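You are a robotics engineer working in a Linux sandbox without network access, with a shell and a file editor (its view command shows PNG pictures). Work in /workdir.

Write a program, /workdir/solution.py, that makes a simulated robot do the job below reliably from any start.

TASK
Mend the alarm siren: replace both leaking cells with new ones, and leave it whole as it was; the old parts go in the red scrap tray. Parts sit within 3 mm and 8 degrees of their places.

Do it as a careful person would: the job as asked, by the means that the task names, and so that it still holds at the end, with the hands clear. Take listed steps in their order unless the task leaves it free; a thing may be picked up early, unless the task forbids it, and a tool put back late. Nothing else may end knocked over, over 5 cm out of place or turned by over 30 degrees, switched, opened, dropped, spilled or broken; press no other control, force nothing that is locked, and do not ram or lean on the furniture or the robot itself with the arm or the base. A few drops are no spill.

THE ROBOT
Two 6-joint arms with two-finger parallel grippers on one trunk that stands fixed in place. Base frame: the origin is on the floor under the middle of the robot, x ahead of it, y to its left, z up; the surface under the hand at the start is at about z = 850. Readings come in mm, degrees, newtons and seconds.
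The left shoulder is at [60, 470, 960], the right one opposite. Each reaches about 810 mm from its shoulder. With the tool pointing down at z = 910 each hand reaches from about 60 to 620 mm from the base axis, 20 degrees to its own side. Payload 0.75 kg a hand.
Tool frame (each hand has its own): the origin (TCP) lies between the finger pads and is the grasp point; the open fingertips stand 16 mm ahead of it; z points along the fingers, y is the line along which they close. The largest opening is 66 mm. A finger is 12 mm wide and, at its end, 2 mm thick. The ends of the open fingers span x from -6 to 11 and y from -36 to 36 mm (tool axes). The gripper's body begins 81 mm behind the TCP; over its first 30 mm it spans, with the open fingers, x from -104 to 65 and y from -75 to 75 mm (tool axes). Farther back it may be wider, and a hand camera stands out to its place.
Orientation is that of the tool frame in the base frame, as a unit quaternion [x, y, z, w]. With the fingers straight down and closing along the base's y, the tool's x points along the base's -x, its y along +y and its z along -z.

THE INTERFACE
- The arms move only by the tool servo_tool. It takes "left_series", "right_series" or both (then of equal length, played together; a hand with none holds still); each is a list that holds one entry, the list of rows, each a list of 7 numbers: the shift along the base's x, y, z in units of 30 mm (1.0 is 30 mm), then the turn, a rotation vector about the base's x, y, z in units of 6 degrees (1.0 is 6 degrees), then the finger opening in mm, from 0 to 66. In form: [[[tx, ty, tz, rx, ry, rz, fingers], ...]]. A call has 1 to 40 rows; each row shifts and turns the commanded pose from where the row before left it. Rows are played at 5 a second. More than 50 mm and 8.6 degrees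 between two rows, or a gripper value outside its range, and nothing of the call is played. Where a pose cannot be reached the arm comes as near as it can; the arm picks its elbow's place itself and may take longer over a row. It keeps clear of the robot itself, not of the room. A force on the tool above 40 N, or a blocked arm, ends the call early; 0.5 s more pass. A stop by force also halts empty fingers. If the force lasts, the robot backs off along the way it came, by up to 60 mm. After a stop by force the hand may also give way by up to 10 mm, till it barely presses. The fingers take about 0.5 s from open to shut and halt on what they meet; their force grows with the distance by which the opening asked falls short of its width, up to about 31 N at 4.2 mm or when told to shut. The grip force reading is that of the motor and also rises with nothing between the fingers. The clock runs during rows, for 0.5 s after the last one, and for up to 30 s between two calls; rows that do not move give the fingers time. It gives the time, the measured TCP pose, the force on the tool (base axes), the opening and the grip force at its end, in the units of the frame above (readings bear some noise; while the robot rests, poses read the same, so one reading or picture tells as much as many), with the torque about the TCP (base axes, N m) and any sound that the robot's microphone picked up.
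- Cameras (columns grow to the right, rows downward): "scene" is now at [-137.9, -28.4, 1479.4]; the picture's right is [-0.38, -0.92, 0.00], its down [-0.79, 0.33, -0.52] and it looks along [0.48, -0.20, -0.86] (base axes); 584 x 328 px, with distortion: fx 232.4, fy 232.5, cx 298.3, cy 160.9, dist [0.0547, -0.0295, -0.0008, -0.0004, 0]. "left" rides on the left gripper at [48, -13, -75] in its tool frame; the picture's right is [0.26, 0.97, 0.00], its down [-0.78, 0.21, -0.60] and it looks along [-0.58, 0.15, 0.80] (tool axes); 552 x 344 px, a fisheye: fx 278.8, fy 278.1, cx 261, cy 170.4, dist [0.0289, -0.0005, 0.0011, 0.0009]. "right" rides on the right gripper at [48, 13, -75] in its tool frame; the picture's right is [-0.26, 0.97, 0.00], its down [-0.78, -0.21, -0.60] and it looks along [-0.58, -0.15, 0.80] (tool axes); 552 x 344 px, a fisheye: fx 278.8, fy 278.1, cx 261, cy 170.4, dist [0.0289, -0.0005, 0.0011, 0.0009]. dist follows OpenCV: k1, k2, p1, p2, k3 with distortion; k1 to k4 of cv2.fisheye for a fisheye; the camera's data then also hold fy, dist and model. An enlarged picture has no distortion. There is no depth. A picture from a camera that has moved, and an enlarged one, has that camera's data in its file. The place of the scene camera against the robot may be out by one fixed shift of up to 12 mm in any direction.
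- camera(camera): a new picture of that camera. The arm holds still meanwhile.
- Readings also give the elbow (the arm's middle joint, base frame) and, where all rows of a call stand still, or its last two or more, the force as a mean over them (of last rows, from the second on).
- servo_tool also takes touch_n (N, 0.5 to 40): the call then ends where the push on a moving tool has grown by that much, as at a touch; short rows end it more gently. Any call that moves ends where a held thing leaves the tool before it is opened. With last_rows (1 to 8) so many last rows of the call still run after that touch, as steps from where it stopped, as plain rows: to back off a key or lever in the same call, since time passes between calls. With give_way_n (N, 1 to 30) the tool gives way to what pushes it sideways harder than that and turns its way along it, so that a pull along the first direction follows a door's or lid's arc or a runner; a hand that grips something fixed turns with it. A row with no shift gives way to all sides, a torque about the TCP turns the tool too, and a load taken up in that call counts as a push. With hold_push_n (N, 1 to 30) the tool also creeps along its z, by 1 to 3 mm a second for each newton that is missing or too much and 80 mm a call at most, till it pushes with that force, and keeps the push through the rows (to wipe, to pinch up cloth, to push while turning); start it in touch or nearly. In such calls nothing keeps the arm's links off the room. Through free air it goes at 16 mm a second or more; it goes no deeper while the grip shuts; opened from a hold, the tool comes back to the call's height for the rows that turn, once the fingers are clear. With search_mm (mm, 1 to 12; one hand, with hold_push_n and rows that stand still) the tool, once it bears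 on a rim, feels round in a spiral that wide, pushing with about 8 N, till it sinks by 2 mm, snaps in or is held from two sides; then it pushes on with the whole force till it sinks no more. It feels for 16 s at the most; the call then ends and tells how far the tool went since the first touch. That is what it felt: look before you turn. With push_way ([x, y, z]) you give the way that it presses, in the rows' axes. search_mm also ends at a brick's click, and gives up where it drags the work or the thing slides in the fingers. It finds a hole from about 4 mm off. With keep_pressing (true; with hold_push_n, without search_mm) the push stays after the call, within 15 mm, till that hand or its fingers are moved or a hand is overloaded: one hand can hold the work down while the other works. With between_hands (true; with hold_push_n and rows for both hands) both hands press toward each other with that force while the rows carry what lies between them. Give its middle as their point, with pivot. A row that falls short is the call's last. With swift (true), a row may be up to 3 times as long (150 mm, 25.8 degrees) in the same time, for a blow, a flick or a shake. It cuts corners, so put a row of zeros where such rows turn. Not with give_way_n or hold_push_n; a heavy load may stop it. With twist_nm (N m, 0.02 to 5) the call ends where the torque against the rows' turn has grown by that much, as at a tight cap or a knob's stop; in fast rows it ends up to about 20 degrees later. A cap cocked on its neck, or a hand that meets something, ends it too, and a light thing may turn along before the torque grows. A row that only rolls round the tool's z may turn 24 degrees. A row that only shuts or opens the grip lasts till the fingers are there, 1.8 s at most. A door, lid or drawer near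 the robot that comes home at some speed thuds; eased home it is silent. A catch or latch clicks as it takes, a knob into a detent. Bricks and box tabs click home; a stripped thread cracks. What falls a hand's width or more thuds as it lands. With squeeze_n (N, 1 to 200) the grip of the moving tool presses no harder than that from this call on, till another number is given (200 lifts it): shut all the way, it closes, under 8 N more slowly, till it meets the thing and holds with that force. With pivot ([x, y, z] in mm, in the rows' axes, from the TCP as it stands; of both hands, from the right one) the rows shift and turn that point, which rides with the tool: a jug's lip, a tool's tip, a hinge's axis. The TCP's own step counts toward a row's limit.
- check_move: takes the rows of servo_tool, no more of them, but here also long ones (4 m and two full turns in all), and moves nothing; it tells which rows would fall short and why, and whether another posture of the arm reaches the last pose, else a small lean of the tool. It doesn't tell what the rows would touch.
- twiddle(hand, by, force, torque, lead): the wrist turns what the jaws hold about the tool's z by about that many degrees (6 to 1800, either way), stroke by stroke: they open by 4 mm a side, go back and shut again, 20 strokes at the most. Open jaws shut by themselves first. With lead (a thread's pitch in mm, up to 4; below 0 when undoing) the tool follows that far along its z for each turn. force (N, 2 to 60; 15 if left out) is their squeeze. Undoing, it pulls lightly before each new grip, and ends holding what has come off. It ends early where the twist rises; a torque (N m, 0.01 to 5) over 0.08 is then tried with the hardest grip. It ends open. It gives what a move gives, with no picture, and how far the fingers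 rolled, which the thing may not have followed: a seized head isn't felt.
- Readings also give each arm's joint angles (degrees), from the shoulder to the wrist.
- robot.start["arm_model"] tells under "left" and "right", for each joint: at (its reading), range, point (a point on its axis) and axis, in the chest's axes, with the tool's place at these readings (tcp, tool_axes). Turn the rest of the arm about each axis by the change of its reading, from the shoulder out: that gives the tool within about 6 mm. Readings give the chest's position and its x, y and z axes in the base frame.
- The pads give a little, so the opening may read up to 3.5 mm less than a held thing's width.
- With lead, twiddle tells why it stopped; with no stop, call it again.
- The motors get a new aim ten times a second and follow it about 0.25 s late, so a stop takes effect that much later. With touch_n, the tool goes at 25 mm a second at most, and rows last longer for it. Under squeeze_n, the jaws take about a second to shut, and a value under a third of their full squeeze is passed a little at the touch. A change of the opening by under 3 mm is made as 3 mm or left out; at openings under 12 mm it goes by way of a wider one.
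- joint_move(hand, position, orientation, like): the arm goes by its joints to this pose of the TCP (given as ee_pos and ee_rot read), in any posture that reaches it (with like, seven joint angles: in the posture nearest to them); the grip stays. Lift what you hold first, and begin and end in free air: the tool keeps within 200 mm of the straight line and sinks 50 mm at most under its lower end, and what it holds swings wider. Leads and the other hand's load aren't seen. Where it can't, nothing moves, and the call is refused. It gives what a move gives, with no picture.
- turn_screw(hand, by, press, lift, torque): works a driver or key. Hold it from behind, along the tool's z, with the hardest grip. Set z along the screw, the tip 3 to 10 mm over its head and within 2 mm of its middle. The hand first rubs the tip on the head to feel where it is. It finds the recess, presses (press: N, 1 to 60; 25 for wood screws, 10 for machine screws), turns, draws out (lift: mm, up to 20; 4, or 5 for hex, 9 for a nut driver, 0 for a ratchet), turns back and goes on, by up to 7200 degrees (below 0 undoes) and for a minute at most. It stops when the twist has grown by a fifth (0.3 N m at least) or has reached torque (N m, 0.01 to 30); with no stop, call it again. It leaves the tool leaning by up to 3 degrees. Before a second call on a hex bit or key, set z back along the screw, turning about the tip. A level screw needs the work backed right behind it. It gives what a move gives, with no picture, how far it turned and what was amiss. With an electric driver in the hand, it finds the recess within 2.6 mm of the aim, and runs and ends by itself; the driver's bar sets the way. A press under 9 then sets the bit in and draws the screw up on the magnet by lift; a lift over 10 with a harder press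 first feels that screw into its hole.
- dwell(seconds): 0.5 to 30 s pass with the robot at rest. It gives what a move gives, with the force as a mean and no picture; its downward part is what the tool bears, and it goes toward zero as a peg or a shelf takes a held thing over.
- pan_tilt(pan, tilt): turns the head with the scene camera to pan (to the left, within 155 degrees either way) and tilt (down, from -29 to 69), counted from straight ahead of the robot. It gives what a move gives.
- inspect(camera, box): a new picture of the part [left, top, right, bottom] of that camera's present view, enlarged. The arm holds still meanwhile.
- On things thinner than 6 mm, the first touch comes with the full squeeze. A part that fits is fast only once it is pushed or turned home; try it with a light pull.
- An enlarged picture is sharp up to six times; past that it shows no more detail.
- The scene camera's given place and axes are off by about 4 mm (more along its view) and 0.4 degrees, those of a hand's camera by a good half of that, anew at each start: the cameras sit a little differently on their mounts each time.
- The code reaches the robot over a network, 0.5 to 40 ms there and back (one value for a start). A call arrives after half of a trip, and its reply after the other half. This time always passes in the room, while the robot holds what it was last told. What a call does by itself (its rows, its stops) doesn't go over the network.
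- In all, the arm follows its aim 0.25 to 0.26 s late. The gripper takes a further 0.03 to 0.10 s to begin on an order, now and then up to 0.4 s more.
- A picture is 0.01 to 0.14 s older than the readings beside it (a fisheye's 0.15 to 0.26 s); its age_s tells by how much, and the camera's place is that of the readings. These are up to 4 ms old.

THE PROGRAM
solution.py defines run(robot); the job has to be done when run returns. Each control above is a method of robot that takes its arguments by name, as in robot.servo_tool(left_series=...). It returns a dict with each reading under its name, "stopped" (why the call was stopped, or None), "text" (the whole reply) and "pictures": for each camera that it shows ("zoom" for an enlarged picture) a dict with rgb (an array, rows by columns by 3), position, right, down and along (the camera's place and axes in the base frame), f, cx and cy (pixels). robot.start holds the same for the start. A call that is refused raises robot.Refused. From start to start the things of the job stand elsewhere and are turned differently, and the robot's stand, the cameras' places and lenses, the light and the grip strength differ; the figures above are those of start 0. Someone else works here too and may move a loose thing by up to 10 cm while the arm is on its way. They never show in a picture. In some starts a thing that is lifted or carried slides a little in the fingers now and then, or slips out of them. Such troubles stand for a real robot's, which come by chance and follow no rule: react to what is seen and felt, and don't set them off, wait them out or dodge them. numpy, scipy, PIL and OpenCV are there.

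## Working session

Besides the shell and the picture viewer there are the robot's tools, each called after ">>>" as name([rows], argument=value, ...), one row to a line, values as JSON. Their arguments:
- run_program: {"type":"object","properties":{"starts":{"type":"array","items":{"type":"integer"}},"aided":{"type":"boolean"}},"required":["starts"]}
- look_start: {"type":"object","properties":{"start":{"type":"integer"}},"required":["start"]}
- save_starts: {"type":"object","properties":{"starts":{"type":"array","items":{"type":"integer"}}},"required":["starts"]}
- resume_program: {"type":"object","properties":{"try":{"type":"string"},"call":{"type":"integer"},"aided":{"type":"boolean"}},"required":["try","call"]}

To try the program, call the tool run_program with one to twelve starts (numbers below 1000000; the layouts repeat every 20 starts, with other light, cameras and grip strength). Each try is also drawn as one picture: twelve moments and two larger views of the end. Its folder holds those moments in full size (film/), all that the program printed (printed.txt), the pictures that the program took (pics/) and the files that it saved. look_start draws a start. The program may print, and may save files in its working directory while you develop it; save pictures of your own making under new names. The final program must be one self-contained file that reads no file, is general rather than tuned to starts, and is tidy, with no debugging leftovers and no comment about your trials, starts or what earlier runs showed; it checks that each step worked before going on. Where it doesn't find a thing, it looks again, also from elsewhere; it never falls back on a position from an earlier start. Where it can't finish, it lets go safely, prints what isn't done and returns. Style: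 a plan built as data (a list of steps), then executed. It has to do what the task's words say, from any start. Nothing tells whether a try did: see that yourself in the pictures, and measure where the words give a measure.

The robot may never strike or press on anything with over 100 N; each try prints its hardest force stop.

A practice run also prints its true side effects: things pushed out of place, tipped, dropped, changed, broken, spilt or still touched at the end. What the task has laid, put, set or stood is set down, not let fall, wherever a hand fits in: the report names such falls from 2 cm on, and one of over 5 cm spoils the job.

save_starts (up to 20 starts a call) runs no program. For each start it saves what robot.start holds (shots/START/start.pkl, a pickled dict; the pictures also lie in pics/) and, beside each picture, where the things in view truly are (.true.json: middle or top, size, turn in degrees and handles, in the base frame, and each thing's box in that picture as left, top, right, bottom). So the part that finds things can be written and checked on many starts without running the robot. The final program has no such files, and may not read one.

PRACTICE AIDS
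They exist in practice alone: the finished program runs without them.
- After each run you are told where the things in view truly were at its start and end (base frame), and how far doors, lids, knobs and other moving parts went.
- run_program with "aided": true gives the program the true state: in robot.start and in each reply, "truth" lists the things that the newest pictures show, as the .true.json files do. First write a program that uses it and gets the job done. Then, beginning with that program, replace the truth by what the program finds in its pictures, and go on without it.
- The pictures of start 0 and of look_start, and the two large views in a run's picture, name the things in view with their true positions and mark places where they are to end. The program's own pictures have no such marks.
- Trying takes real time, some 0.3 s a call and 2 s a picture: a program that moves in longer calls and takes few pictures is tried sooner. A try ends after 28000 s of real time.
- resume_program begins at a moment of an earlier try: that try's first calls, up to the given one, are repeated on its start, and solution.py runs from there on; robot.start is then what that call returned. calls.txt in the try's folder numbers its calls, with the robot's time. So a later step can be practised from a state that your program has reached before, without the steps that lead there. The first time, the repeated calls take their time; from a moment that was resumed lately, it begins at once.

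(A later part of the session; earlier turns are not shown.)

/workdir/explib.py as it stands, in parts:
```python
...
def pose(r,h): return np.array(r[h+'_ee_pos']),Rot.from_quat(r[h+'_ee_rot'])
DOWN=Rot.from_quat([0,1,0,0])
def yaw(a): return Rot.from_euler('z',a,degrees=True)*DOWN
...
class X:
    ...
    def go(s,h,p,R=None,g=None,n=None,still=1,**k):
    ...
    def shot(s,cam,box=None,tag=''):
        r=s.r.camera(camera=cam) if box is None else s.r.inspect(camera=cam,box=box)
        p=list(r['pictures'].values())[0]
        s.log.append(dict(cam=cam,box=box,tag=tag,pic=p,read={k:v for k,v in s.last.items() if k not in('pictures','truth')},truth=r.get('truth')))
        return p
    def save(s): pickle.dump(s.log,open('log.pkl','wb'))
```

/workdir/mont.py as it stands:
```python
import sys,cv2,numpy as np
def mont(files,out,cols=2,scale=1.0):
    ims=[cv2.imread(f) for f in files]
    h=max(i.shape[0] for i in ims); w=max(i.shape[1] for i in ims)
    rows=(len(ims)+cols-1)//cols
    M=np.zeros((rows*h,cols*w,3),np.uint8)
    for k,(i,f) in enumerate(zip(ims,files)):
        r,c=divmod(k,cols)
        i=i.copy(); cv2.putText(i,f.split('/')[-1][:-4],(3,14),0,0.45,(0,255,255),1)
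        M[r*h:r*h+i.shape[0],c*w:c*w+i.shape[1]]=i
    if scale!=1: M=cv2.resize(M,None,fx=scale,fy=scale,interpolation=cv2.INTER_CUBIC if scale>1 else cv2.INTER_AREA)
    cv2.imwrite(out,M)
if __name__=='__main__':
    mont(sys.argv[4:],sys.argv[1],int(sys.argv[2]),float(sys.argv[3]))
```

View /tmp/m.png

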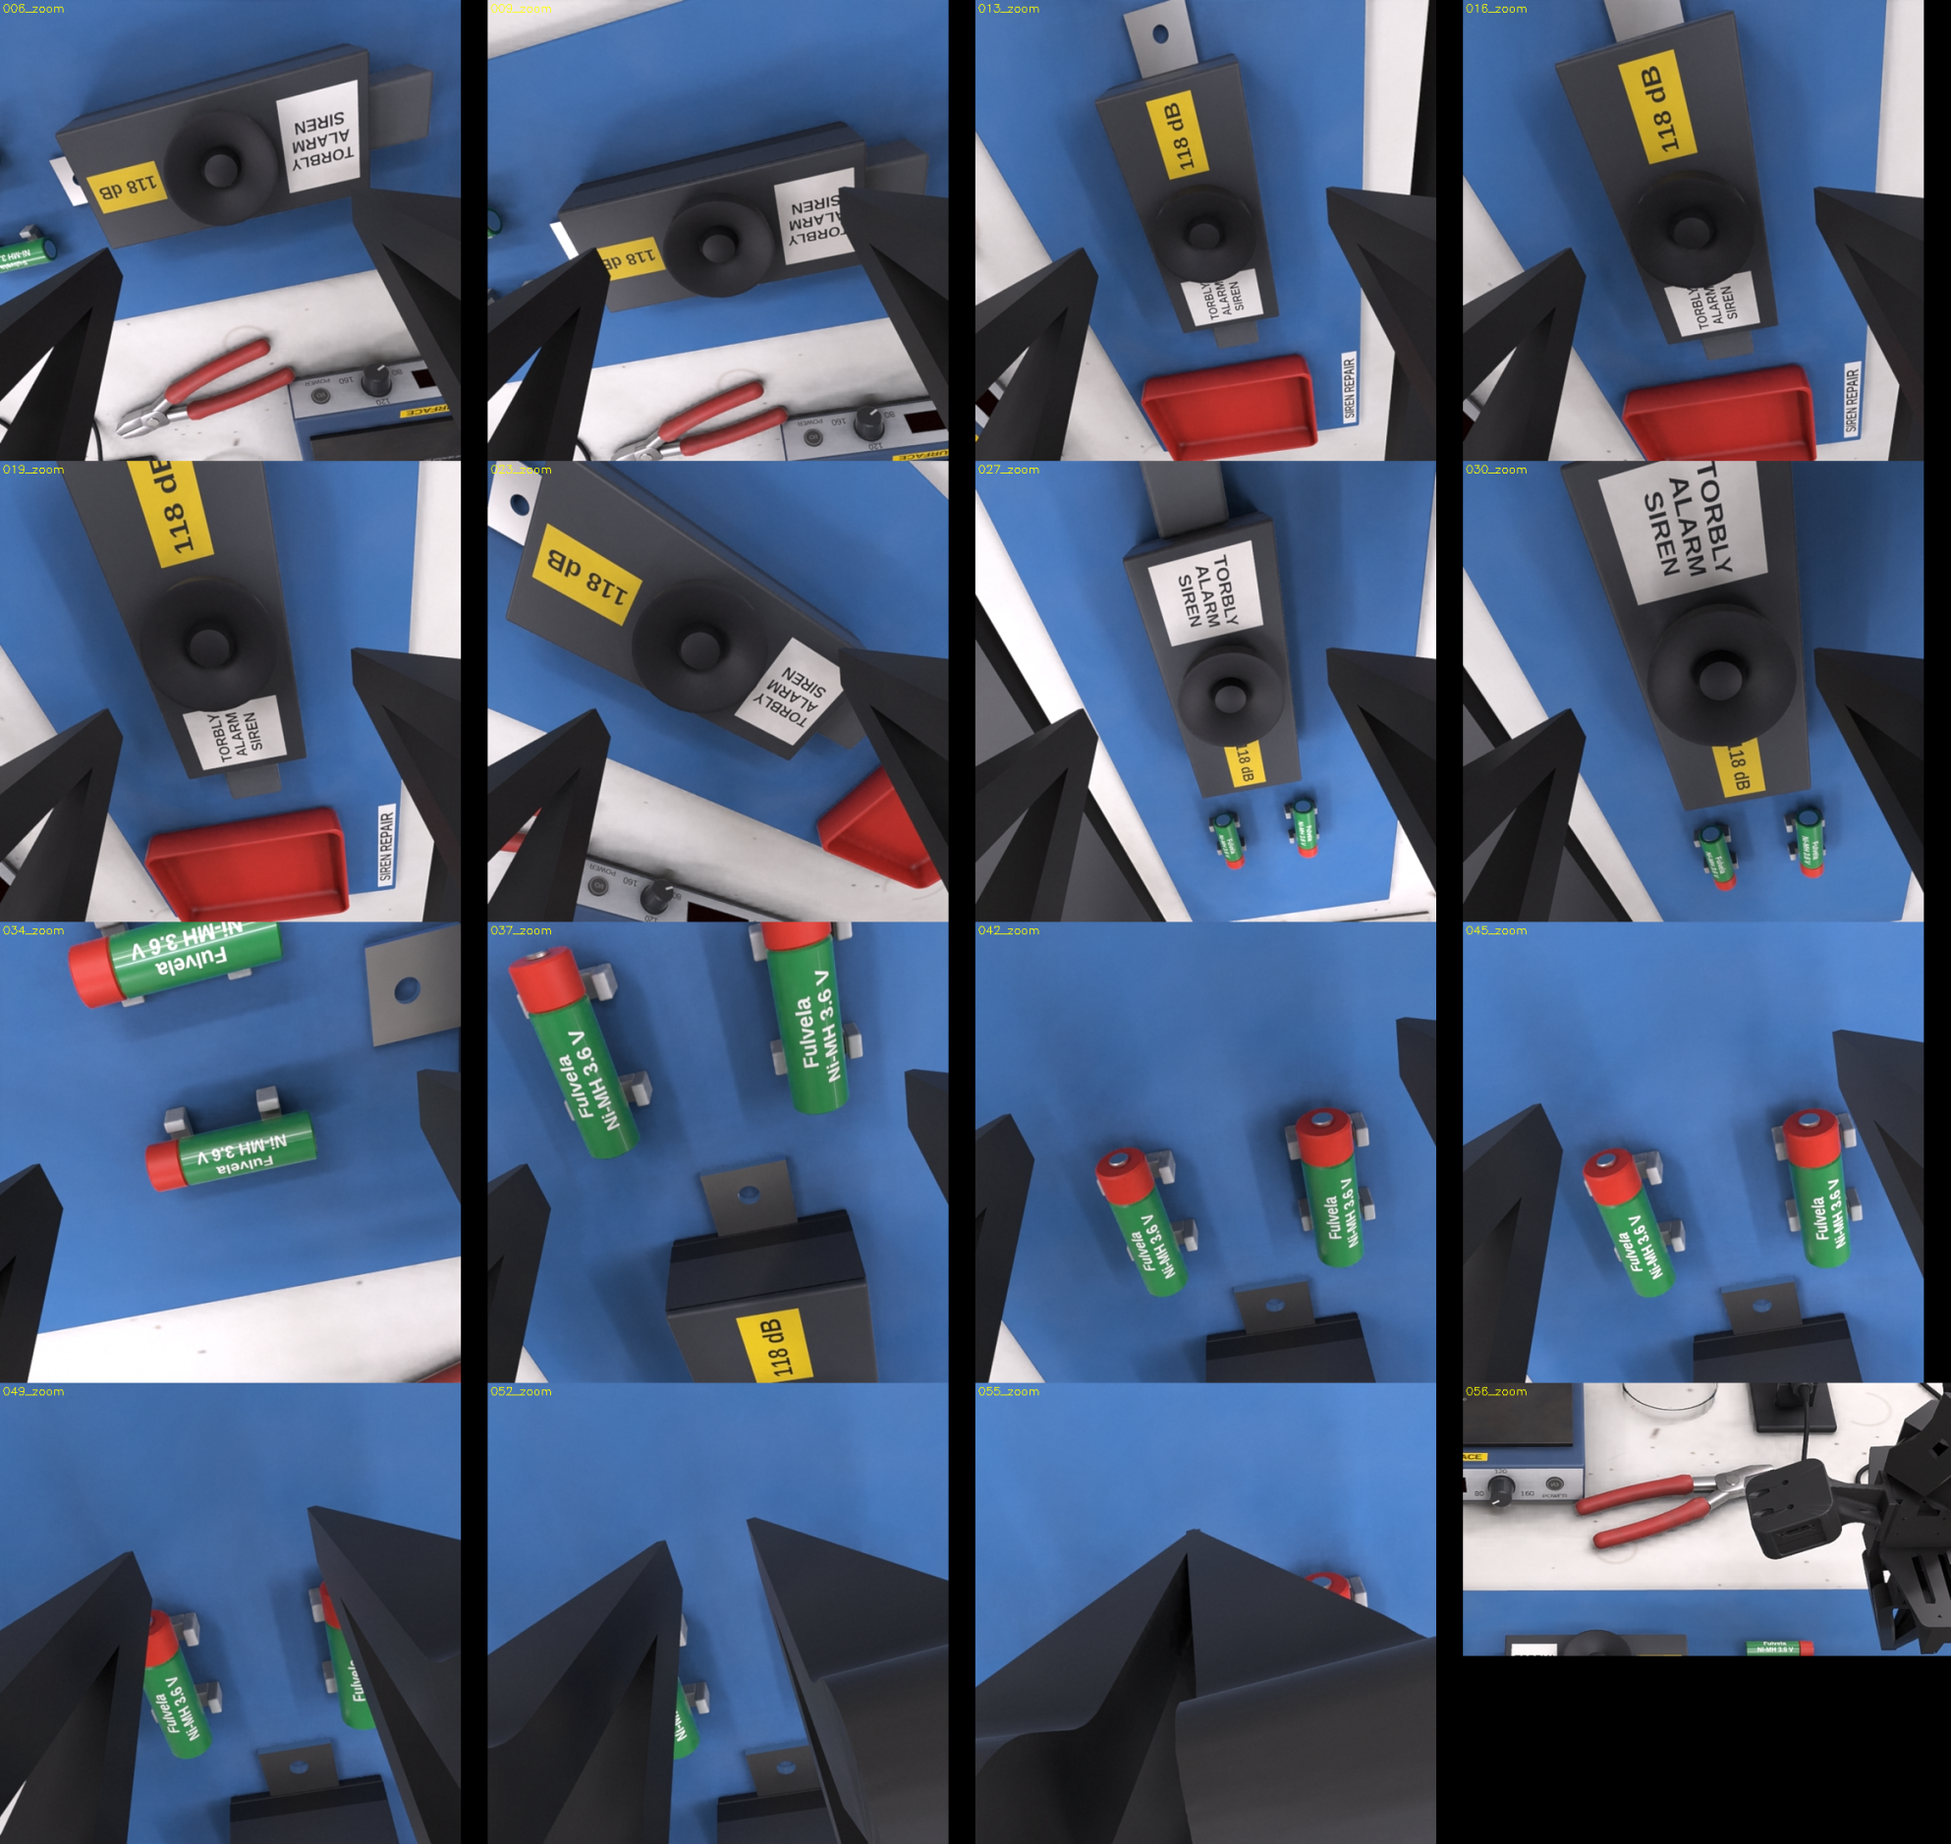

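```bash
cd /workdir; cat > ana.py <<'E'
import pickle,numpy as np,cv2,json
from scipy.spatial.transform import Rotation as Rot
from scipy.optimize import least_squares
from scipy.ndimage import map_coordinates
np.set_printoptions(precision=2,suppress=True,linewidth=200)
def load(run): return pickle.load(open(f'/workdir/runs/{run}/log.pkl','rb'))
def K(p): return np.array([[p['f'],0,p['cx']],[0,p['f'],p['cy']],[0,0,1.]])
def T(R,t):
    M=np.eye(4); M[:3,:3]=R; M[:3,3]=t; return M
def camT(p):
    R=np.array([p['right'],p['down'],p['along']]).T
    u,_,v=np.linalg.svd(R); return T(u@v,p['position'])
def proj(p,M,X):
    Y=np.asarray(X,float)@M[:3,:3].T+M[:3,3]
    return Y[...,:2]/Y[...,2:]*p['f']+[p['cx'],p['cy']]
def pnp(p,X,uv,M0=None):
    X=np.array(X,float);uv=np.array(uv,float)
    if M0 is None:
        ok,r,t=cv2.solvePnP(X,uv,K(p),None,flags=cv2.SOLVEPNP_SQPNP)
        x0=np.r_[r.ravel(),t.ravel()]
    else: x0=np.r_[Rot.from_matrix(M0[:3,:3]).as_rotvec(),M0[:3,3]]
    f=lambda x:(proj(p,T(Rot.from_rotvec(x[:3]).as_matrix(),x[3:]),X)-uv).ravel()
    s=least_squares(f,x0); return T(Rot.from_rotvec(s.x[:3]).as_matrix(),s.x[3:]),np.sqrt(np.mean(s.fun**2))
def rect(p,M,z,x0,x1,y0,y1,s=6,grid=10,gain=1.0):
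    xs=np.arange(x0,x1,1/s); ys=np.arange(y1,y0,-1/s)
    X,Y=np.meshgrid(xs,ys); uv=proj(p,M,np.stack([X,Y,0*X+z],-1)).astype(np.float32)
    im=cv2.remap(p['rgb'],uv[...,0],uv[...,1],cv2.INTER_CUBIC)[:,:,::-1].copy()
    if gain!=1: im=(255*(im/255.)**(1/gain)).astype(np.uint8)
    if grid:
        for x in np.arange(np.ceil(x0/grid)*grid,x1,grid):
            for y in np.arange(np.ceil(y0/grid)*grid,y1,grid):
                cv2.circle(im,(int(round((x-x0)*s)),int(round((y1-y)*s))),1,(255,0,255),-1)
            cv2.putText(im,str(int(x)),(int((x-x0)*s)-8,10),0,0.35,(0,255,255),1)
        for y in np.arange(np.ceil(y0/grid)*grid,y1,grid): cv2.putText(im,str(int(y)),(0,int((y1-y)*s)+4),0,0.35,(0,255,255),1)
    return im
E
cat > a1.py <<'E'
from ana import *
L=load('004_start0')
Z=[l for l in L if l['box'] is not None]
for l in Z[:9:8]: print({k:v for k,v in l['pic'].items() if k!='rgb'},l['box'])
# corners in montage coords /0.85
def c(u,v,col,row): return (u/0.85-584*col,v/0.85-552*row)
p=Z[0]['pic']
uv=[c(57,135,0,0),c(374,51,0,0),c(376,192,0,0),c(109,253,0,0)]
M,e=pnp(p,[[65,-29,0],[-65,-29,0],[-65,29,0],[65,29,0]],uv); print(e,camT(p)@M)
a=rect(p,M,0,-100,100,-40,40,gain=1.5)
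p=Z[2]['pic']
uv=[c(1116,103,2,0),c(1258,65,2,0),c(1300,321,2,0),c(1204,338,2,0)]
M,e=pnp(p,[[65,29,0],[65,-29,0],[-65,-29,0],[-65,29,0]],uv); print(e,camT(p)@M)
b=rect(p,M,0,-100,100,-40,40,gain=1.5)
cv2.imwrite('/tmp/m.png',np.vstack([a,b]))
E
python3 a1.py
```

```text
{'position': array([ 272.6,  -21.4, 1060.6]), 'right': array([ 0.26,  0.97, -0.01]), 'down': array([ 0.78, -0.2 ,  0.6 ]), 'along': array([ 0.58, -0.16, -0.8 ]), 'f': 441.5, 'cx': 278.2, 'cy': 344.7, 'age_s': 0.253} [120, 0, 400, 280]
{'position': array([ 272.2, -152.6, 1023.1]), 'right': array([ 0.26,  0.97, -0.01]), 'down': array([ 0.78, -0.2 ,  0.6 ]), 'along': array([ 0.58, -0.16, -0.8 ]), 'f': 686.4, 'cx': 278.9, 'cy': 365.0, 'age_s': 0.233} [160, 40, 360, 240]
2.0477913691020357 [[ -0.04   1.    -0.02 323.23]
 [ -1.    -0.04   0.07 -41.16]
 [  0.07   0.02   1.   894.88]
 [  0.     0.     0.     1.  ]]
0.39084395556256607 [[ -0.03   1.     0.03 323.74]
 [ -1.    -0.03  -0.01 -37.53]
 [ -0.    -0.03   1.   891.17]
 [  0.     0.     0.     1.  ]]
```

View /tmp/m.png

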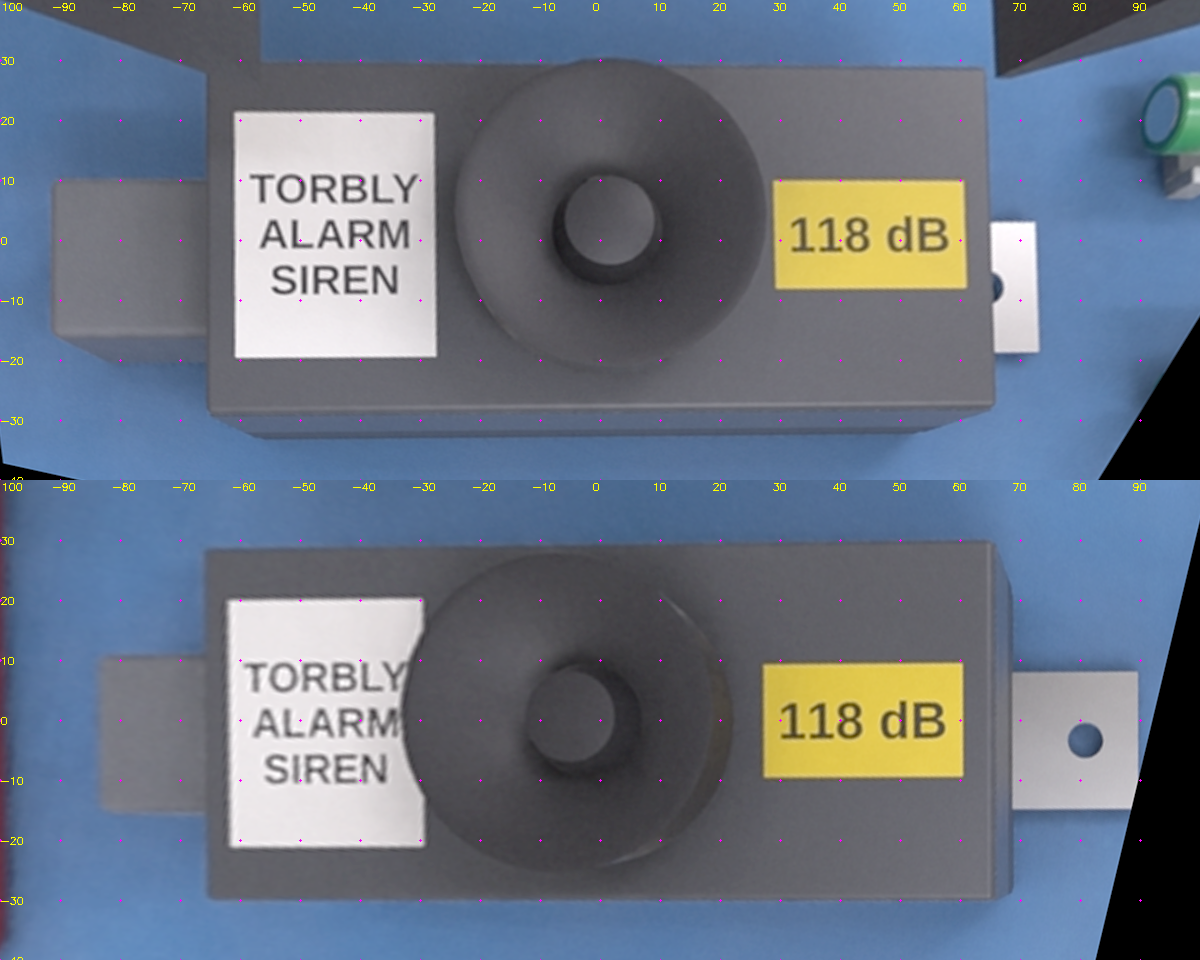

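```bash
cd /workdir; cat > eng.py <<'E'
import cv2, numpy as np
from scipy.spatial.transform import Rotation as Rot
def frame(R=np.eye(3), t=(0,0,0)):
    M=np.eye(4); M[:3,:3]=R; M[:3,3]=t; return M
def rot(axis,deg): return Rot.from_euler(axis,deg,degrees=True).as_matrix()
def inv(M): return frame(M[:3,:3].T,-M[:3,:3].T@M[:3,3])
def apply(M,P): return np.asarray(P,float)@M[:3,:3].T+M[:3,3]
LIGHT,YELLOW,RED,GREEN,BLUE=range(5)
class View:
    def __init__(s,pic):
        s.pic=pic; s.f=pic['f']; s.c=np.array([pic['cx'],pic['cy']])
        u,_,v=np.linalg.svd(np.array([pic['right'],pic['down'],pic['along']]).T)
        s.pose=frame(u@v,pic['position'])
        im=cv2.GaussianBlur(pic['rgb'].astype(np.float32),(0,0),0.8)
        s.im=im; s.h,s.w=im.shape[:2]
    def project(s,P):
        return P[...,:2]/np.maximum(P[...,2:],1)*s.f+s.c
    def sample(s,uv):
        uv=uv.astype(np.float32)
        return cv2.remap(s.im,uv[...,0],uv[...,1],cv2.INTER_LINEAR,borderMode=cv2.BORDER_REPLICATE)
def feat(c):
    r,g,b=np.moveaxis(np.log(c+12),-1,0)
    return np.stack([(r+g+b)/3,np.minimum(r,g)-b,r-np.maximum(g,b),g-np.maximum(r,b),b-r],-1)
def line(a,b,out,kind,sign=1,step=1.5,trim=1.0):
    a,b=np.array(a,float),np.array(b,float); L=np.linalg.norm(b-a); t=(b-a)/L
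    n=max(2,int((L-2*trim)/step)+1); P=a+np.linspace(trim,L-trim,n)[:,None]*t
    return np.hstack([P,np.tile([*t,*out,kind,sign],(n,1))])
def rectangle(x0,x1,y0,y1,z,kind,sign=1,**k):
    return np.vstack([line((x0,y0,z),(x1,y0,z),(0,-1,0),kind,sign,**k),line((x0,y1,z),(x1,y1,z),(0,1,0),kind,sign,**k),
                      line((x0,y0,z),(x0,y1,z),(-1,0,0),kind,sign,**k),line((x1,y0,z),(x1,y1,z),(1,0,0),kind,sign,**k)])
def normals(view,M,E):
    P=apply(M,E[:,:3]); uv=view.project(P)
    t=view.project(apply(M,E[:,:3]+0.1*E[:,3:6]))-uv; o=view.project(apply(M,E[:,:3]+0.1*E[:,6:9]))-uv
    n=np.stack([t[:,1],-t[:,0]],1); n/=np.linalg.norm(n,axis=1,keepdims=True)+1e-9
    n*=np.where((n*o).sum(1)<0,-1,1)[:,None]
    return uv,n
def find_edges(view,M,E,reach,w=3,least=0.12):
    uv,n=normals(view,M,E)
    k=np.arange(-reach-w-1,reach+w+2)
    C=view.sample(uv[:,None]+k[None,:,None]*n[:,None])
    F=feat(C)[np.arange(len(E)),:,E[:,9].astype(int)]*E[:,10:11]
    m=len(k); idx=np.arange(w,m-w)
    step=sum(F[:,idx-j]-F[:,idx+j] for j in range(1,w+1))/w
    peak=(step[:,1:-1]>=step[:,:-2])&(step[:,1:-1]>step[:,2:])
    sc=np.where(peak,step[:,1:-1],0)*np.exp(-0.5*(k[idx][1:-1]/(reach*1.0))**2)
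    j=sc.argmax(1)+w+1; i=np.arange(len(E)); strength=step[i,j-w]
    a,b=C[i,j-w],C[i,j+w]; d=a-b
    win=C[i[:,None],j[:,None]+np.arange(-w+1,w)]
    frac=np.clip(((win-b[:,None])*d[:,None]).sum(-1)/((d*d).sum(-1)[:,None]+1e-6),0,1)
    off=k[j]-w+0.5+frac.sum(1)
    q=uv+off[:,None]*n
    inside=(uv>3).all(1)&(uv[:,0]<view.w-4)&(uv[:,1]<view.h-4)
    ok=inside&(strength>least)&(sc.max(1)>0)
    return q,n,ok,inside
def moved(M,x): return M@frame(Rot.from_rotvec(x[3:]).as_matrix(),x[:3])
def fit(view,M,model,reaches=(24,14,8,5,3),sig=(15,15,15,.15,.15,.15)):
    M0=M; x=np.zeros(6); W=np.diag(1/np.array(sig,float)**2)
    for reach in reaches:
        M=moved(M0,x); E=model(inv(M)[:3,3]); q,n,ok,inside=find_edges(view,M,E,reach)
        res=lambda x:((view.project(apply(moved(M0,x),E[:,:3]))-q)*n).sum(1)
        for it in range(6):
            r=res(x); J=np.stack([(res(x+d)-r)/1e-4 for d in np.eye(6)*1e-4],1)
            s=max(reach*0.5*0.7**it,0.6); w=ok/(1+(r/s)**2)**2/(4*s*s)
            x=x-np.linalg.solve(J.T@(J*w[:,None])+W,J.T@(w*r)+W@x)
    r=res(x); good=ok&(abs(r)<1.2)
    return moved(M0,x),dict(E=E,q=q,n=n,ok=ok,good=good,inside=inside,r=r,score=good.sum()/max(1,inside.sum()),cov=np.linalg.inv(J.T@(J*w[:,None])+W))
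E
cat >> ana.py <<'E'
def draw(view,M,info,s=1):
    import eng
    im=cv2.resize(view.pic['rgb'][:,:,::-1],None,fx=s,fy=s,interpolation=cv2.INTER_CUBIC)
    uv=view.project(eng.apply(M,info['E'][:,:3]))
    for u,g in zip(uv,info['good']):
        if abs(u).max()<3000: cv2.circle(im,tuple(((u+.5)*s*16-8).astype(int)),16,(0,255,0) if g else (255,0,255),-1,cv2.LINE_AA,4)
    return im
def grid(ims,cols,scale=1):
    h=max(i.shape[0] for i in ims); w=max(i.shape[1] for i in ims); rows=(len(ims)+cols-1)//cols
    M=np.zeros((rows*h,cols*w,3),np.uint8)
    for k,i in enumerate(ims):
        r,c=divmod(k,cols); M[r*h:r*h+i.shape[0],c*w:c*w+i.shape[1]]=i
    return cv2.resize(M,None,fx=scale,fy=scale,interpolation=cv2.INTER_AREA) if scale!=1 else M
E
cat > a2.py <<'E'
from ana import *
from eng import *
L=load('004_start0')
Z=[l for l in L if l['box'] is not None][:8]
def model(p):
    wx0,wx1,wy,yx0,yx1,yy,cx,cy,dz=p
    return np.vstack([rectangle(wx0,wx1,-wy,wy,0,LIGHT),rectangle(yx0,yx1,-yy,yy,0,YELLOW),rectangle(-cx,cx,-cy,cy,dz,BLUE,-1,step=3)])
p=np.array([-61,-28,20.1,28,61,9.1,65,29,-.3])
views=[View(l['pic']) for l in Z]
Ms=[inv(v.pose)@frame(rot('z',-92),[323,-38,892]) for v in views]
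Ms[6]=inv(views[6].pose)@frame(rot('z',-92),[317,-38,892]);Ms[7]=inv(views[7].pose)@frame(rot('z',-92),[317,-38,892])
for rnd in range(3):
    infos=[]
    E0=model(p)
    for i,v in enumerate(views):
        Ms[i],info=fit(v,Ms[i],lambda c:E0,reaches=(40,24,14,8,5,3) if rnd==0 else (5,3)); infos.append(info)
        W=v.pose@Ms[i]; 
        if rnd==2: print(i,round(info['score'],2),W[:3,3],Rot.from_matrix(W[:3,:3]@rot('z',90)).as_rotvec(degrees=True))
    dE=[(model(p+d)[:,:3]-E0[:,:3])/1e-5 for d in np.eye(len(p))*1e-5]
    def f(x):
        dp=x[:len(p)]; P=E0[:,:3]+sum(a*b for a,b in zip(dp,dE))
        out=[[(p[6]+dp[6]-65)*100,(p[8]+dp[8]+.3)*100]]
        for i,v in enumerate(views):
            I=infos[i]; r=((v.project(apply(moved(Ms[i],x[len(p)+6*i:][:6]),P))-I['q'])*I['n']).sum(1); out.append(r[I['ok']])
        return np.concatenate(out)
    s=least_squares(f,np.zeros(len(p)+6*len(views)),loss='cauchy',f_scale=0.3)
    p=p+s.x[:len(p)]; print(p,np.median(abs(s.fun)))
cv2.imwrite('/tmp/m.png',grid([draw(v,M,I) for v,M,I in zip(views,Ms,infos)],4,.7))
E
python3 a2.py
```

```text
[-60.22 -27.95  20.13  28.02  60.19   9.08  65.    28.94  -0.8 ] 0.06444747560580627
[-60.21 -27.99  20.11  27.95  60.12   9.08  65.    28.91  -0.78] 0.06745398917310194
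0 0.91 [323.52 -41.87 897.2 ] [-1.63  0.92 -1.62]
1 0.72 [324.19 -42.57 897.25] [-1.57  0.76 -1.56]
2 0.89 [322.97 -38.61 896.24] [-1.47  1.22 -1.6 ]
3 0.85 [322.83 -37.89 897.01] [-1.43  1.31 -1.64]
4 0.91 [322.82 -37.96 897.48] [-1.5   1.32 -1.59]
5 0.79 [323.79 -39.21 897.24] [-1.43  1.07 -1.58]
6 0.88 [320.11 -42.81 899.01] [-1.97  1.09 -1.65]
7 0.95 [321.17 -41.76 897.8 ] [-1.99  1.09 -1.65]
[-60.21 -27.97  20.13  28.01  60.18   9.09  65.    28.93  -0.75] 0.06628026397539787
```

View /tmp/m.png

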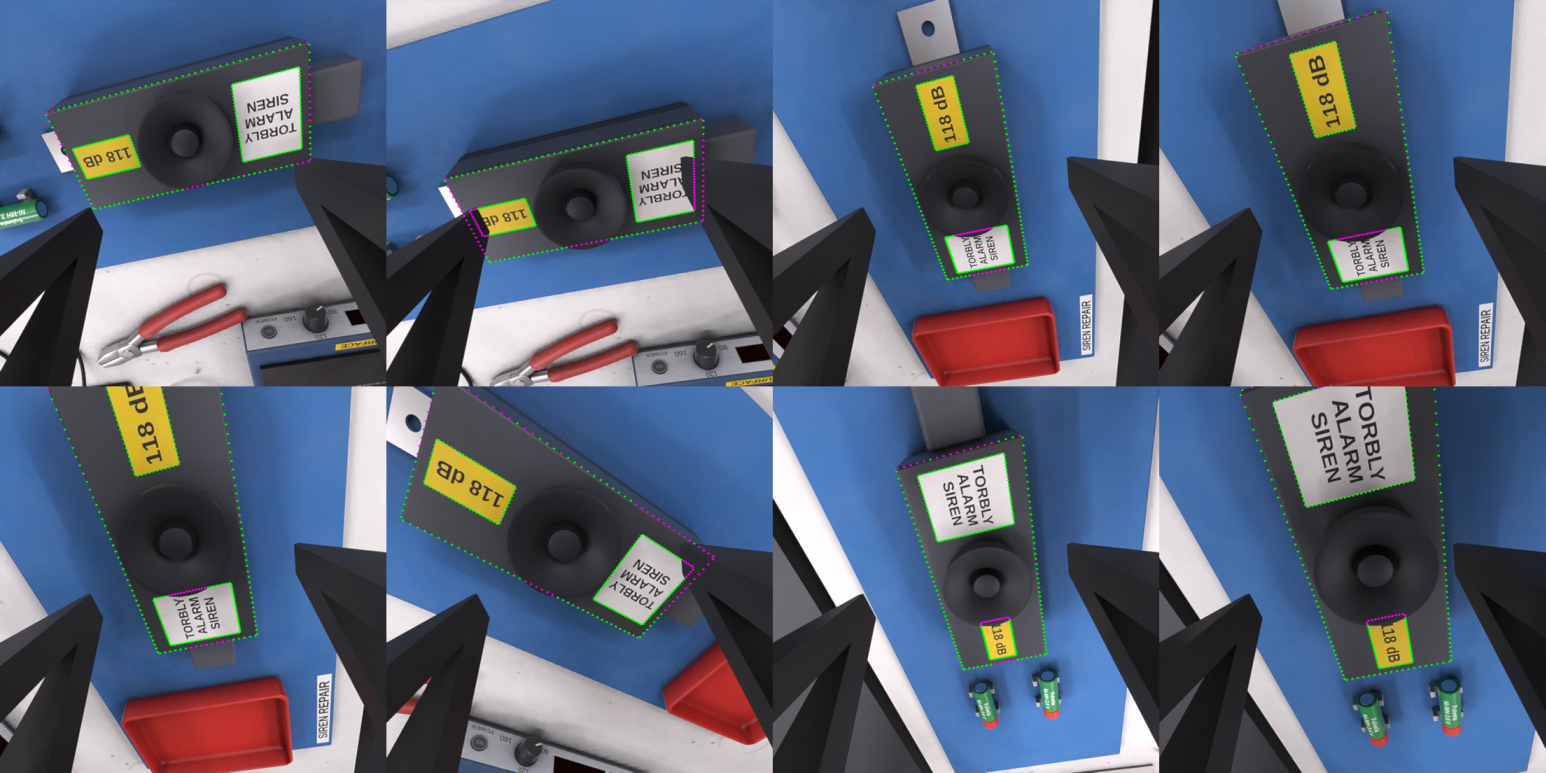

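```bash
cd /workdir; cat > exp2lib.py <<'E'
COVER=np.vstack([rectangle(-60,-28,-20,20,34,LIGHT),rectangle(28,60,-9,9,34,YELLOW)])
def readT(r,h): return frame(Rot.from_quat(r[h+'_ee_rot']).as_matrix(),r[h+'_ee_pos'])
def fmt(M,ref=np.eye(3)): return f"{M[:3,3]} {Rot.from_matrix(M[:3,:3]@ref.T).as_rotvec(degrees=True)}"
class Y(X):
    def __init__(s,robot):
        super().__init__(robot); s.dR={h:np.eye(3) for h in s.cmd}; s.dp={h:np.zeros(3) for h in s.cmd}
    def true(s,h):
        M=readT(s.last,h); return frame(s.dR[h]@M[:3,:3],M[:3,3]+s.dp[h])
    def look(s,h,W,E,box=[120,0,400,280],first=False,tag=''):
        p=s.shot(h,box,tag); v=View(p); Rd=readT(s.last,h); mount=inv(Rd)@v.pose
        M,info=fit(v,inv(s.true(h)@mount)@W,(lambda c:E) if not callable(E) else E,reaches=(40,24,14,8,5,3) if first else (14,8,5,3))
        Tt=W@inv(M)@inv(mount)
        s.dR[h]=Tt[:3,:3]@Rd[:3,:3].T; s.dp[h]=Tt[:3,3]-Rd[:3,3]
        print('   look',h,'score',round(info['score'],2),'dp',s.dp[h],'dR',Rot.from_matrix(s.dR[h]).as_rotvec(degrees=True),'true',Tt[:3,3])
        s.log[-1]['M']=M
        return info
    def servo(s,h,p,R,its=4,tol=0.6,**k):
        for i in range(its):
            Tt=s.true(h); e=np.array(p)-Tt[:3,3]; w=R*Rot.from_matrix(Tt[:3,:3]).inv()
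            if np.linalg.norm(e)<tol and w.magnitude()<0.01: break
            r=s.go(h,s.cmd[h][0]+e,w*s.cmd[h][1],**k)
E
cat > exp.py <<'E'
def run(robot):
    x=Y(robot)
    r=robot.pan_tilt(pan=0,tilt=55)
    x.go('left',[250,250,1067],DOWN)
    W=frame(rot('z',-90),[317,-30,858])
    x.dp['right']=np.array([-6,8,-5.])
    x.servo('right',[317,-40,970],yaw(90),its=2)
    x.look('right',W,COVER,first=True)
    x.servo('right',[317,-30,925],yaw(90))
    x.look('right',W,COVER)
    x.servo('right',[317,-30,912],yaw(90))
    x.look('right',W,COVER)
    x.servo('right',[317,-30,900],yaw(90),its=3)
    x.look('right',W,COVER)
    x.servo('right',[317,-30,890],yaw(90),its=3)
    x.look('right',W,COVER)
    x.shot('scene',[250,110,350,170])
    x.go('right',x.cmd['right'][0],g=0,still=5)
    x.look('right',W,COVER)
    for i in range(8):
        r=x.go('right',x.cmd['right'][0]+[0,0,4],still=2)
        p=x.shot('scene',[250,110,350,170])
        print([(t['name'],t['centre'],t['tilt']) for t in x.log[-1]['truth'] if 'siren c' in t['name'] or 'siren b' in t['name'] or 'leak' in t['name'] and 'centre' in t], r.get('sound'))
    print(r['text'])
    x.save()
E
cat explib.py eng.py exp2lib.py exp.py > solution.py
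```

```text
(no output)
```

>>> run_program(starts=[0], aided=true)

```text
start 0: the program ran to its end; ended at 32 s after 42 calls; force stops 0; side effects: al lid is still touched; picture: runs/005_start0/film.png
truly, at the start (base frame, mm): new green cell middle [292.0, -165.0, 870.0], turned -90.0 degrees; new green cell middle [348.0, -165.0, 870.0], turned -90.0 degrees; siren cover middle [317.0, -30.0, 887.0], turned -90.0 degrees; red scrap tray top [337.0, 155.0, 862.0], turned -90.0 degrees; red scrap tray middle [337.0, 155.0, 869.0], turned -90.0 degrees; alarm siren base middle [317.0, -27.0, 870.0], turned -90.0 degrees; narrow blue kit board middle [325.0, -40.0, 858.0], turned -90.0 degrees; preheater dial middle [511.0, 44.0, 874.0], turned to 0.0 degrees (shut 0.0, open 240.0); preheater power key middle [520.0, 0.0, 876.0], slid to -0.0 (shut 0.0, open 2.0); pliers middle [513.0, -109.0, 858.0], turned -70.0 degrees; iron cord middle [576.0, -304.0, 856.0]; siren leaflet middle [359.0, -551.0, 983.0], turned -92.0 degrees; board preheater middle [600.0, 90.0, 875.0], turned -90.0 degrees; flux brush middle [598.0, -402.0, 854.0], turned 2.0 degrees; lacquer brush middle [598.0, -422.0, 854.0], turned 2.0 degrees; soldering iron middle [701.0, -215.0, 891.0], turned -90.0 degrees
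truly, at the end (base frame, mm): new green cell middle [292.0, -165.0, 870.0], turned -90.0 degrees; new green cell middle [348.0, -165.0, 870.0], turned -90.0 degrees; siren cover middle [317.0, -32.0, 903.0], turned -90.0 degrees; red scrap tray top [337.0, 155.0, 862.0], turned -90.0 degrees; alarm siren base middle [316.0, -30.0, 886.0], turned -90.0 degrees; narrow blue kit board middle [325.0, -40.0, 858.0], turned -90.0 degrees; red scrap tray middle [337.0, 155.0, 869.0], turned -90.0 degrees; pliers middle [513.0, -109.0, 858.0], turned -70.0 degrees; preheater power key middle [520.0, 0.0, 876.0], slid to -0.0 (shut 0.0, open 2.0); preheater dial middle [511.0, 44.0, 874.0], turned to 0.0 degrees (shut 0.0, open 240.0); board preheater middle [600.0, 90.0, 875.0], turned -90.0 degrees; glass dish middle [670.0, -105.0, 857.0], turned -90.0 degrees; iron cord middle [576.0, -304.0, 856.0]; soldering iron middle [701.0, -215.0, 891.0], turned -90.0 degrees; preheater cord middle [667.0, 231.0, 872.0]; solder mask lid middle [752.0, -105.0, 877.0], turned -90.0 degrees
truly, parts that move: preheater dial turns from 0 (shut) to 240 (open) degrees: 0 at the start, 0 to 0 on the way, 0 at the end; preheater power key slides from 0 (shut) to 2 (open) mm: -0 at the start, -0 to -0 on the way, -0 at the end
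87.0], 0), ('alarm siren base', [318.0, -27.0, 870.0], 0)] None
right t 25.6 cmd [323.36 -34.73 906.51] err [ -1.66  -4.97 -13.11] [-1.05  1.86  0.07] F [-1.2, -3.6, -3.2] gap 57.1 31.1 None
[('siren cover', [317.0, -32.0, 888.0], 1), ('alarm siren base', [317.0, -29.0, 871.0], 1)] None
right t 26.7 cmd [323.36 -34.73 910.51] err [ -2.46  -6.27 -15.51] [-1.45  2.11 -0.02] F [-1.9, -2.7, -4.6] gap 57.1 31.2 None
[('siren cover', [317.0, -33.0, 890.0], 1), ('alarm siren base', [317.0, -30.0, 872.0], 1)] None
right t 27.8 cmd [323.36 -34.73 914.51] err [ -3.06  -6.87 -18.11] [-1.85  2.36 -0.02] F [-0.6, -2.8, -5.7] gap 57.1 30.7 None
[('siren cover', [316.0, -34.0, 891.0], 2), ('alarm siren base', [316.0, -31.0, 874.0], 2)] None
right t 28.9 cmd [323.36 -34.73 918.51] err [ -3.16  -7.07 -20.11] [-1.93  2.44 -0.02] F [-0.6, -0.7, -6.2] gap 57.1 30.9 None
[('siren cover', [316.0, -34.0, 893.0], 2), ('alarm siren base', [316.0, -31.0, 876.0], 2)] None
right t 30.0 cmd [323.36 -34.73 922.51] err [ -2.86  -6.57 -20.51] [-2.01  2.52 -0.02] F [-0.6, -0.7, -6.5] gap 57.1 31.1 None
[('siren cover', [316.0, -33.0, 897.0], 2), ('alarm siren base', [316.0, -31.0, 879.0], 2)] None
right t 31.1 cmd [323.36 -34.73 926.51] err [ -2.46  -6.07 -20.21] [-2.01  2.36 -0.02] F [0.1, -1.2, -7.3] gap 57.1 30.8 None
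[('siren cover', [317.0, -33.0, 901.0], 2), ('alarm siren base', [316.0, -30.0, 884.0], 2)] None
right t 32.2 cmd [323.36 -34.73 930.51] err [ -2.16  -5.57 -21.81] [-2.01  2.52 -0.02] F [-0.7, -0.7, -6.1] gap 57.1 31.3 None
[('siren cover', [317.0, -32.0, 903.0], 2), ('alarm siren base', [316.0, -30.0, 886.0], 2)] None
time: 32.2
left_ee_pos: [247.4, 248.7, 1069.9]
left_ee_rot: [0.002, 1.0, -0.002, -0.001]
left_wrist_force: [1.3, -1.3, 1.1]
left_mean force: [0.75, -1.37, 0.09]
left_ft_torque: [0.04, -0.03, 0.06]
left_finger_gap: 66.0
left_grip_force: 0.0
left_joint angles: [49.5, -13.2, 0.0, 102.4, 0.4, 90.6, 49.3]
left_elbow: [53.0, 477.9, 1266.0]
right_ee_pos: [321.2, -40.3, 908.7]
right_ee_rot: [-0.696, 0.717, -0.008, -0.037]
right_wrist_force: [-0.7, -0.7, -6.1]
right_mean force: [-0.44, -1.09, -6.61]
right_ft_torque: [0.01, 0.03, 0.04]
right_finger_gap: 57.1
right_grip_force: 31.3
right_joint angles: [58.7, 35.9, 0.0, 65.7, 0.1, 82.8, -29.7]
right_elbow: [177.0, -278.7, 1168.0]
right joints allow a turn about the tool's z of: [200.0, -140.0]
chest position: [-0.1, 0.1, 959.9]
chest axes: [[1.0, 0.0, 0.0], [0.0, 1.0, 0.0], [0.0, 0.0, 1.0]]
head pan, tilt: [0.0, 55.0]
```

```bash
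cd /workdir; head -34 runs/005_start0/printed.txt | cut -c1-200; ls runs/005_start0/pics/*zoom.png | tr '\n' ' '; python3 mont.py /tmp/m.png 3 0.8 $(ls runs/005_start0/pics/*zoom.png | sed -n '2p;5p;7p;6p;15p')
```

```text
left t 3.6 cmd [ 250  250 1067] err [-1.9 -3.1  3.5] [-0.23  0.11 -0.23] F [2.6, -2.7, 2.2] gap 66.0 0.1 None
right t 7.3 cmd [323.  -48.1 975.1] err [-0.5 -4.3 -4.7] [-0.41  1.54 -0.97] F [-3.9, -6.0, -1.7] gap 66.0 0.1 None
right t 8.2 cmd [323.5 -43.7 979.7] err [ 0.5 -4.6 -5.2] [-0.49  1.62 -0.65] F [-2.2, -4.4, -0.3] gap 66.0 0.1 None
   look right score 0.92 dp [-6.61  5.85 -6.17] dR [ 1.66 -0.88  1.56] true [317.39 -42.45 968.33]
right t 9.6 cmd [323.11 -31.25 936.37] err [ 1.49 -4.35 -1.07] [ 0.06  1.22 -0.09] F [-0.6, -0.5, 1.1] gap 66.0 0.0 None
right t 10.4 cmd [322.13 -31.49 932.23] err [ 1.07 -3.31 -1.53] [ 0.27  1.15 -0.01] F [-0.2, -1.4, 0.9] gap 66.0 0.1 None
right t 11.3 cmd [322.54 -32.54 932.7 ] err [ 0.56 -2.86 -2.2 ] [0.31 1.08 0.09] F [-0.5, -1.3, 0.7] gap 66.0 0.0 None
right t 12.3 cmd [323.06 -32.98 933.37] err [-0.26 -2.92 -2.97] [0.19 1.18 0.18] F [-0.9, -3.3, 0.3] gap 66.0 0.2 None
   look right score 0.88 dp [-6.8   6.12 -6.24] dR [ 1.67 -1.04  1.64] true [316.   -29.78 924.16]
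right t 13.2 cmd [324.05 -33.2  921.2 ] err [-0.45 -1.3   1.3 ] [0.32 0.86 0.04] F [0.8, 0.7, 1.5] gap 66.0 0.1 None
right t 14.1 cmd [324.25 -34.82 916.94] err [-1.25  0.02  1.56] [ 0.3   0.72 -0.12] F [0.5, 1.0, 1.6] gap 66.0 0.0 None
right t 15.0 cmd [325.04 -36.13 916.68] err [-2.34  0.83  0.92] [ 0.2   0.67 -0.1 ] F [0.2, 1.2, 2.6] gap 66.0 0.1 None
right t 15.9 cmd [326.14 -36.95 917.32] err [-2.24  0.95 -0.62] [ 0.25  0.92 -0.1 ] F [0.6, 2.9, 2.2] gap 66.0 0.1 None
   look right score 0.86 dp [-6.59  6.44 -6.26] dR [ 1.64 -1.14  1.62] true [317.31 -29.56 910.44]
right t 16.8 cmd [325.83 -37.39 906.88] err [-2.53  0.49  1.72] [ 0.51  1.   -0.09] F [0.1, 1.7, 2.0] gap 66.0 0.0 None
right t 17.7 cmd [326.12 -36.92 904.54] err [-2.22 -0.28  1.06] [0.45 1.09 0.07] F [-0.9, -1.2, 0.9] gap 66.0 0.0 None
right t 18.6 cmd [325.81 -36.16 905.2 ] err [-1.91 -1.54 -1.1 ] [0.15 1.25 0.15] F [-1.0, -2.6, 0.5] gap 66.0 0.0 None
   look right score 0.83 dp [-6.68  6.26 -6.04] dR [ 1.6  -1.15  1.65] true [317.22 -31.44 898.06]
right t 19.6 cmd [325.59 -34.72 897.14] err [-0.29 -0.78  1.16] [0.12 1.22 0.1 ] F [-0.4, 0.6, 1.8] gap 66.0 0.0 None
right t 20.5 cmd [323.97 -35.47 894.87] err [ 0.33 -1.53 -2.47] [0.02 1.29 0.05] F [1.4, 1.8, 2.1] gap 66.0 0.0 None
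right t 21.4 cmd [323.36 -34.73 898.51] err [ 0.04 -3.57 -6.21] [-0.48  1.6  -0.09] F [-0.6, -0.3, -0.6] gap 66.0 0.1 None
   look right score 0.81 dp [-6.71  6.86 -6.06] dR [ 1.67 -1.22  1.62] true [316.69 -31.44 886.24]
right t 23.3 cmd [323.36 -34.73 898.51] err [-0.76 -3.27 -6.11] [-0.48  1.61  0.07] F [0.6, 0.0, 0.1] gap 57.1 30.9 None
   look right score 0.81 dp [-8.28  5.96 -5.97] dR [ 1.56 -1.14  1.48] true [314.32 -32.04 886.43]
right t 24.4 cmd [323.36 -34.73 902.51] err [ -0.86  -3.37 -10.11] [-0.48  1.61  0.07] F [1.6, 0.6, -2.2] gap 57.1 30.8 None
[('siren cover', [318.0, -30.0, 887.0], 0), ('alarm siren base', [318.0, -27.0, 870.0], 0)] None
right t 25.6 cmd [323.36 -34.73 906.51] err [ -1.66  -4.97 -13.11] [-1.05  1.86  0.07] F [-1.2, -3.6, -3.2] gap 57.1 31.1 None
[('siren cover', [317.0, -32.0, 888.0], 1), ('alarm siren base', [317.0, -29.0, 871.0], 1)] None
right t 26.7 cmd [323.36 -34.73 910.51] err [ -2.46  -6.27 -15.51] [-1.45  2.11 -0.02] F [-1.9, -2.7, -4.6] gap 57.1 31.2 None
[('siren cover', [317.0, -33.0, 890.0], 1), ('alarm siren base', [317.0, -30.0, 872.0], 1)] None
right t 27.8 cmd [323.36 -34.73 914.51] err [ -3.06  -6.87 -18.11] [-1.85  2.36 -0.02] F [-0.6, -2.8, -5.7] gap 57.1 30.7 None
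[('siren cover', [316.0, -34.0, 891.0], 2), ('alarm siren base', [316.0, -31.0, 874.0], 2)] None
right t 28.9 cmd [323.36 -34.73 918.51] err [ -3.16  -7.07 -20.11] [-1.93  2.44 -0.02] F [-0.6, -0.7, -6.2] gap 57.1 30.9 None
[('siren cover', [316.0, -34.0, 893.0], 2), ('alarm siren base', [316.0, -31.0, 876.0], 2)] None
runs/005_start0/pics/006_zoom.png runs/005_start0/pics/011_zoom.png runs/005_start0/pics/017_zoom.png runs/005_start0/pics/022_zoom.png runs/005_start0/pics/026_zoom.png runs/005_start0/pics/027_zoom.png runs/005_start0/pics/029_zoom.png runs/005_start0/pics/032_zoom.png runs/005_start0/pics/034_zoom.png runs/005_start0/pics/036_zoom.png runs/005_start0/pics/038_zoom.png runs/005_start0/pics/040_zoom.png runs/005_start0/pics/043_zoom.png runs/005_start0/pics/045_zoom.png runs/005_start0/pics/047_zoom.png 
```

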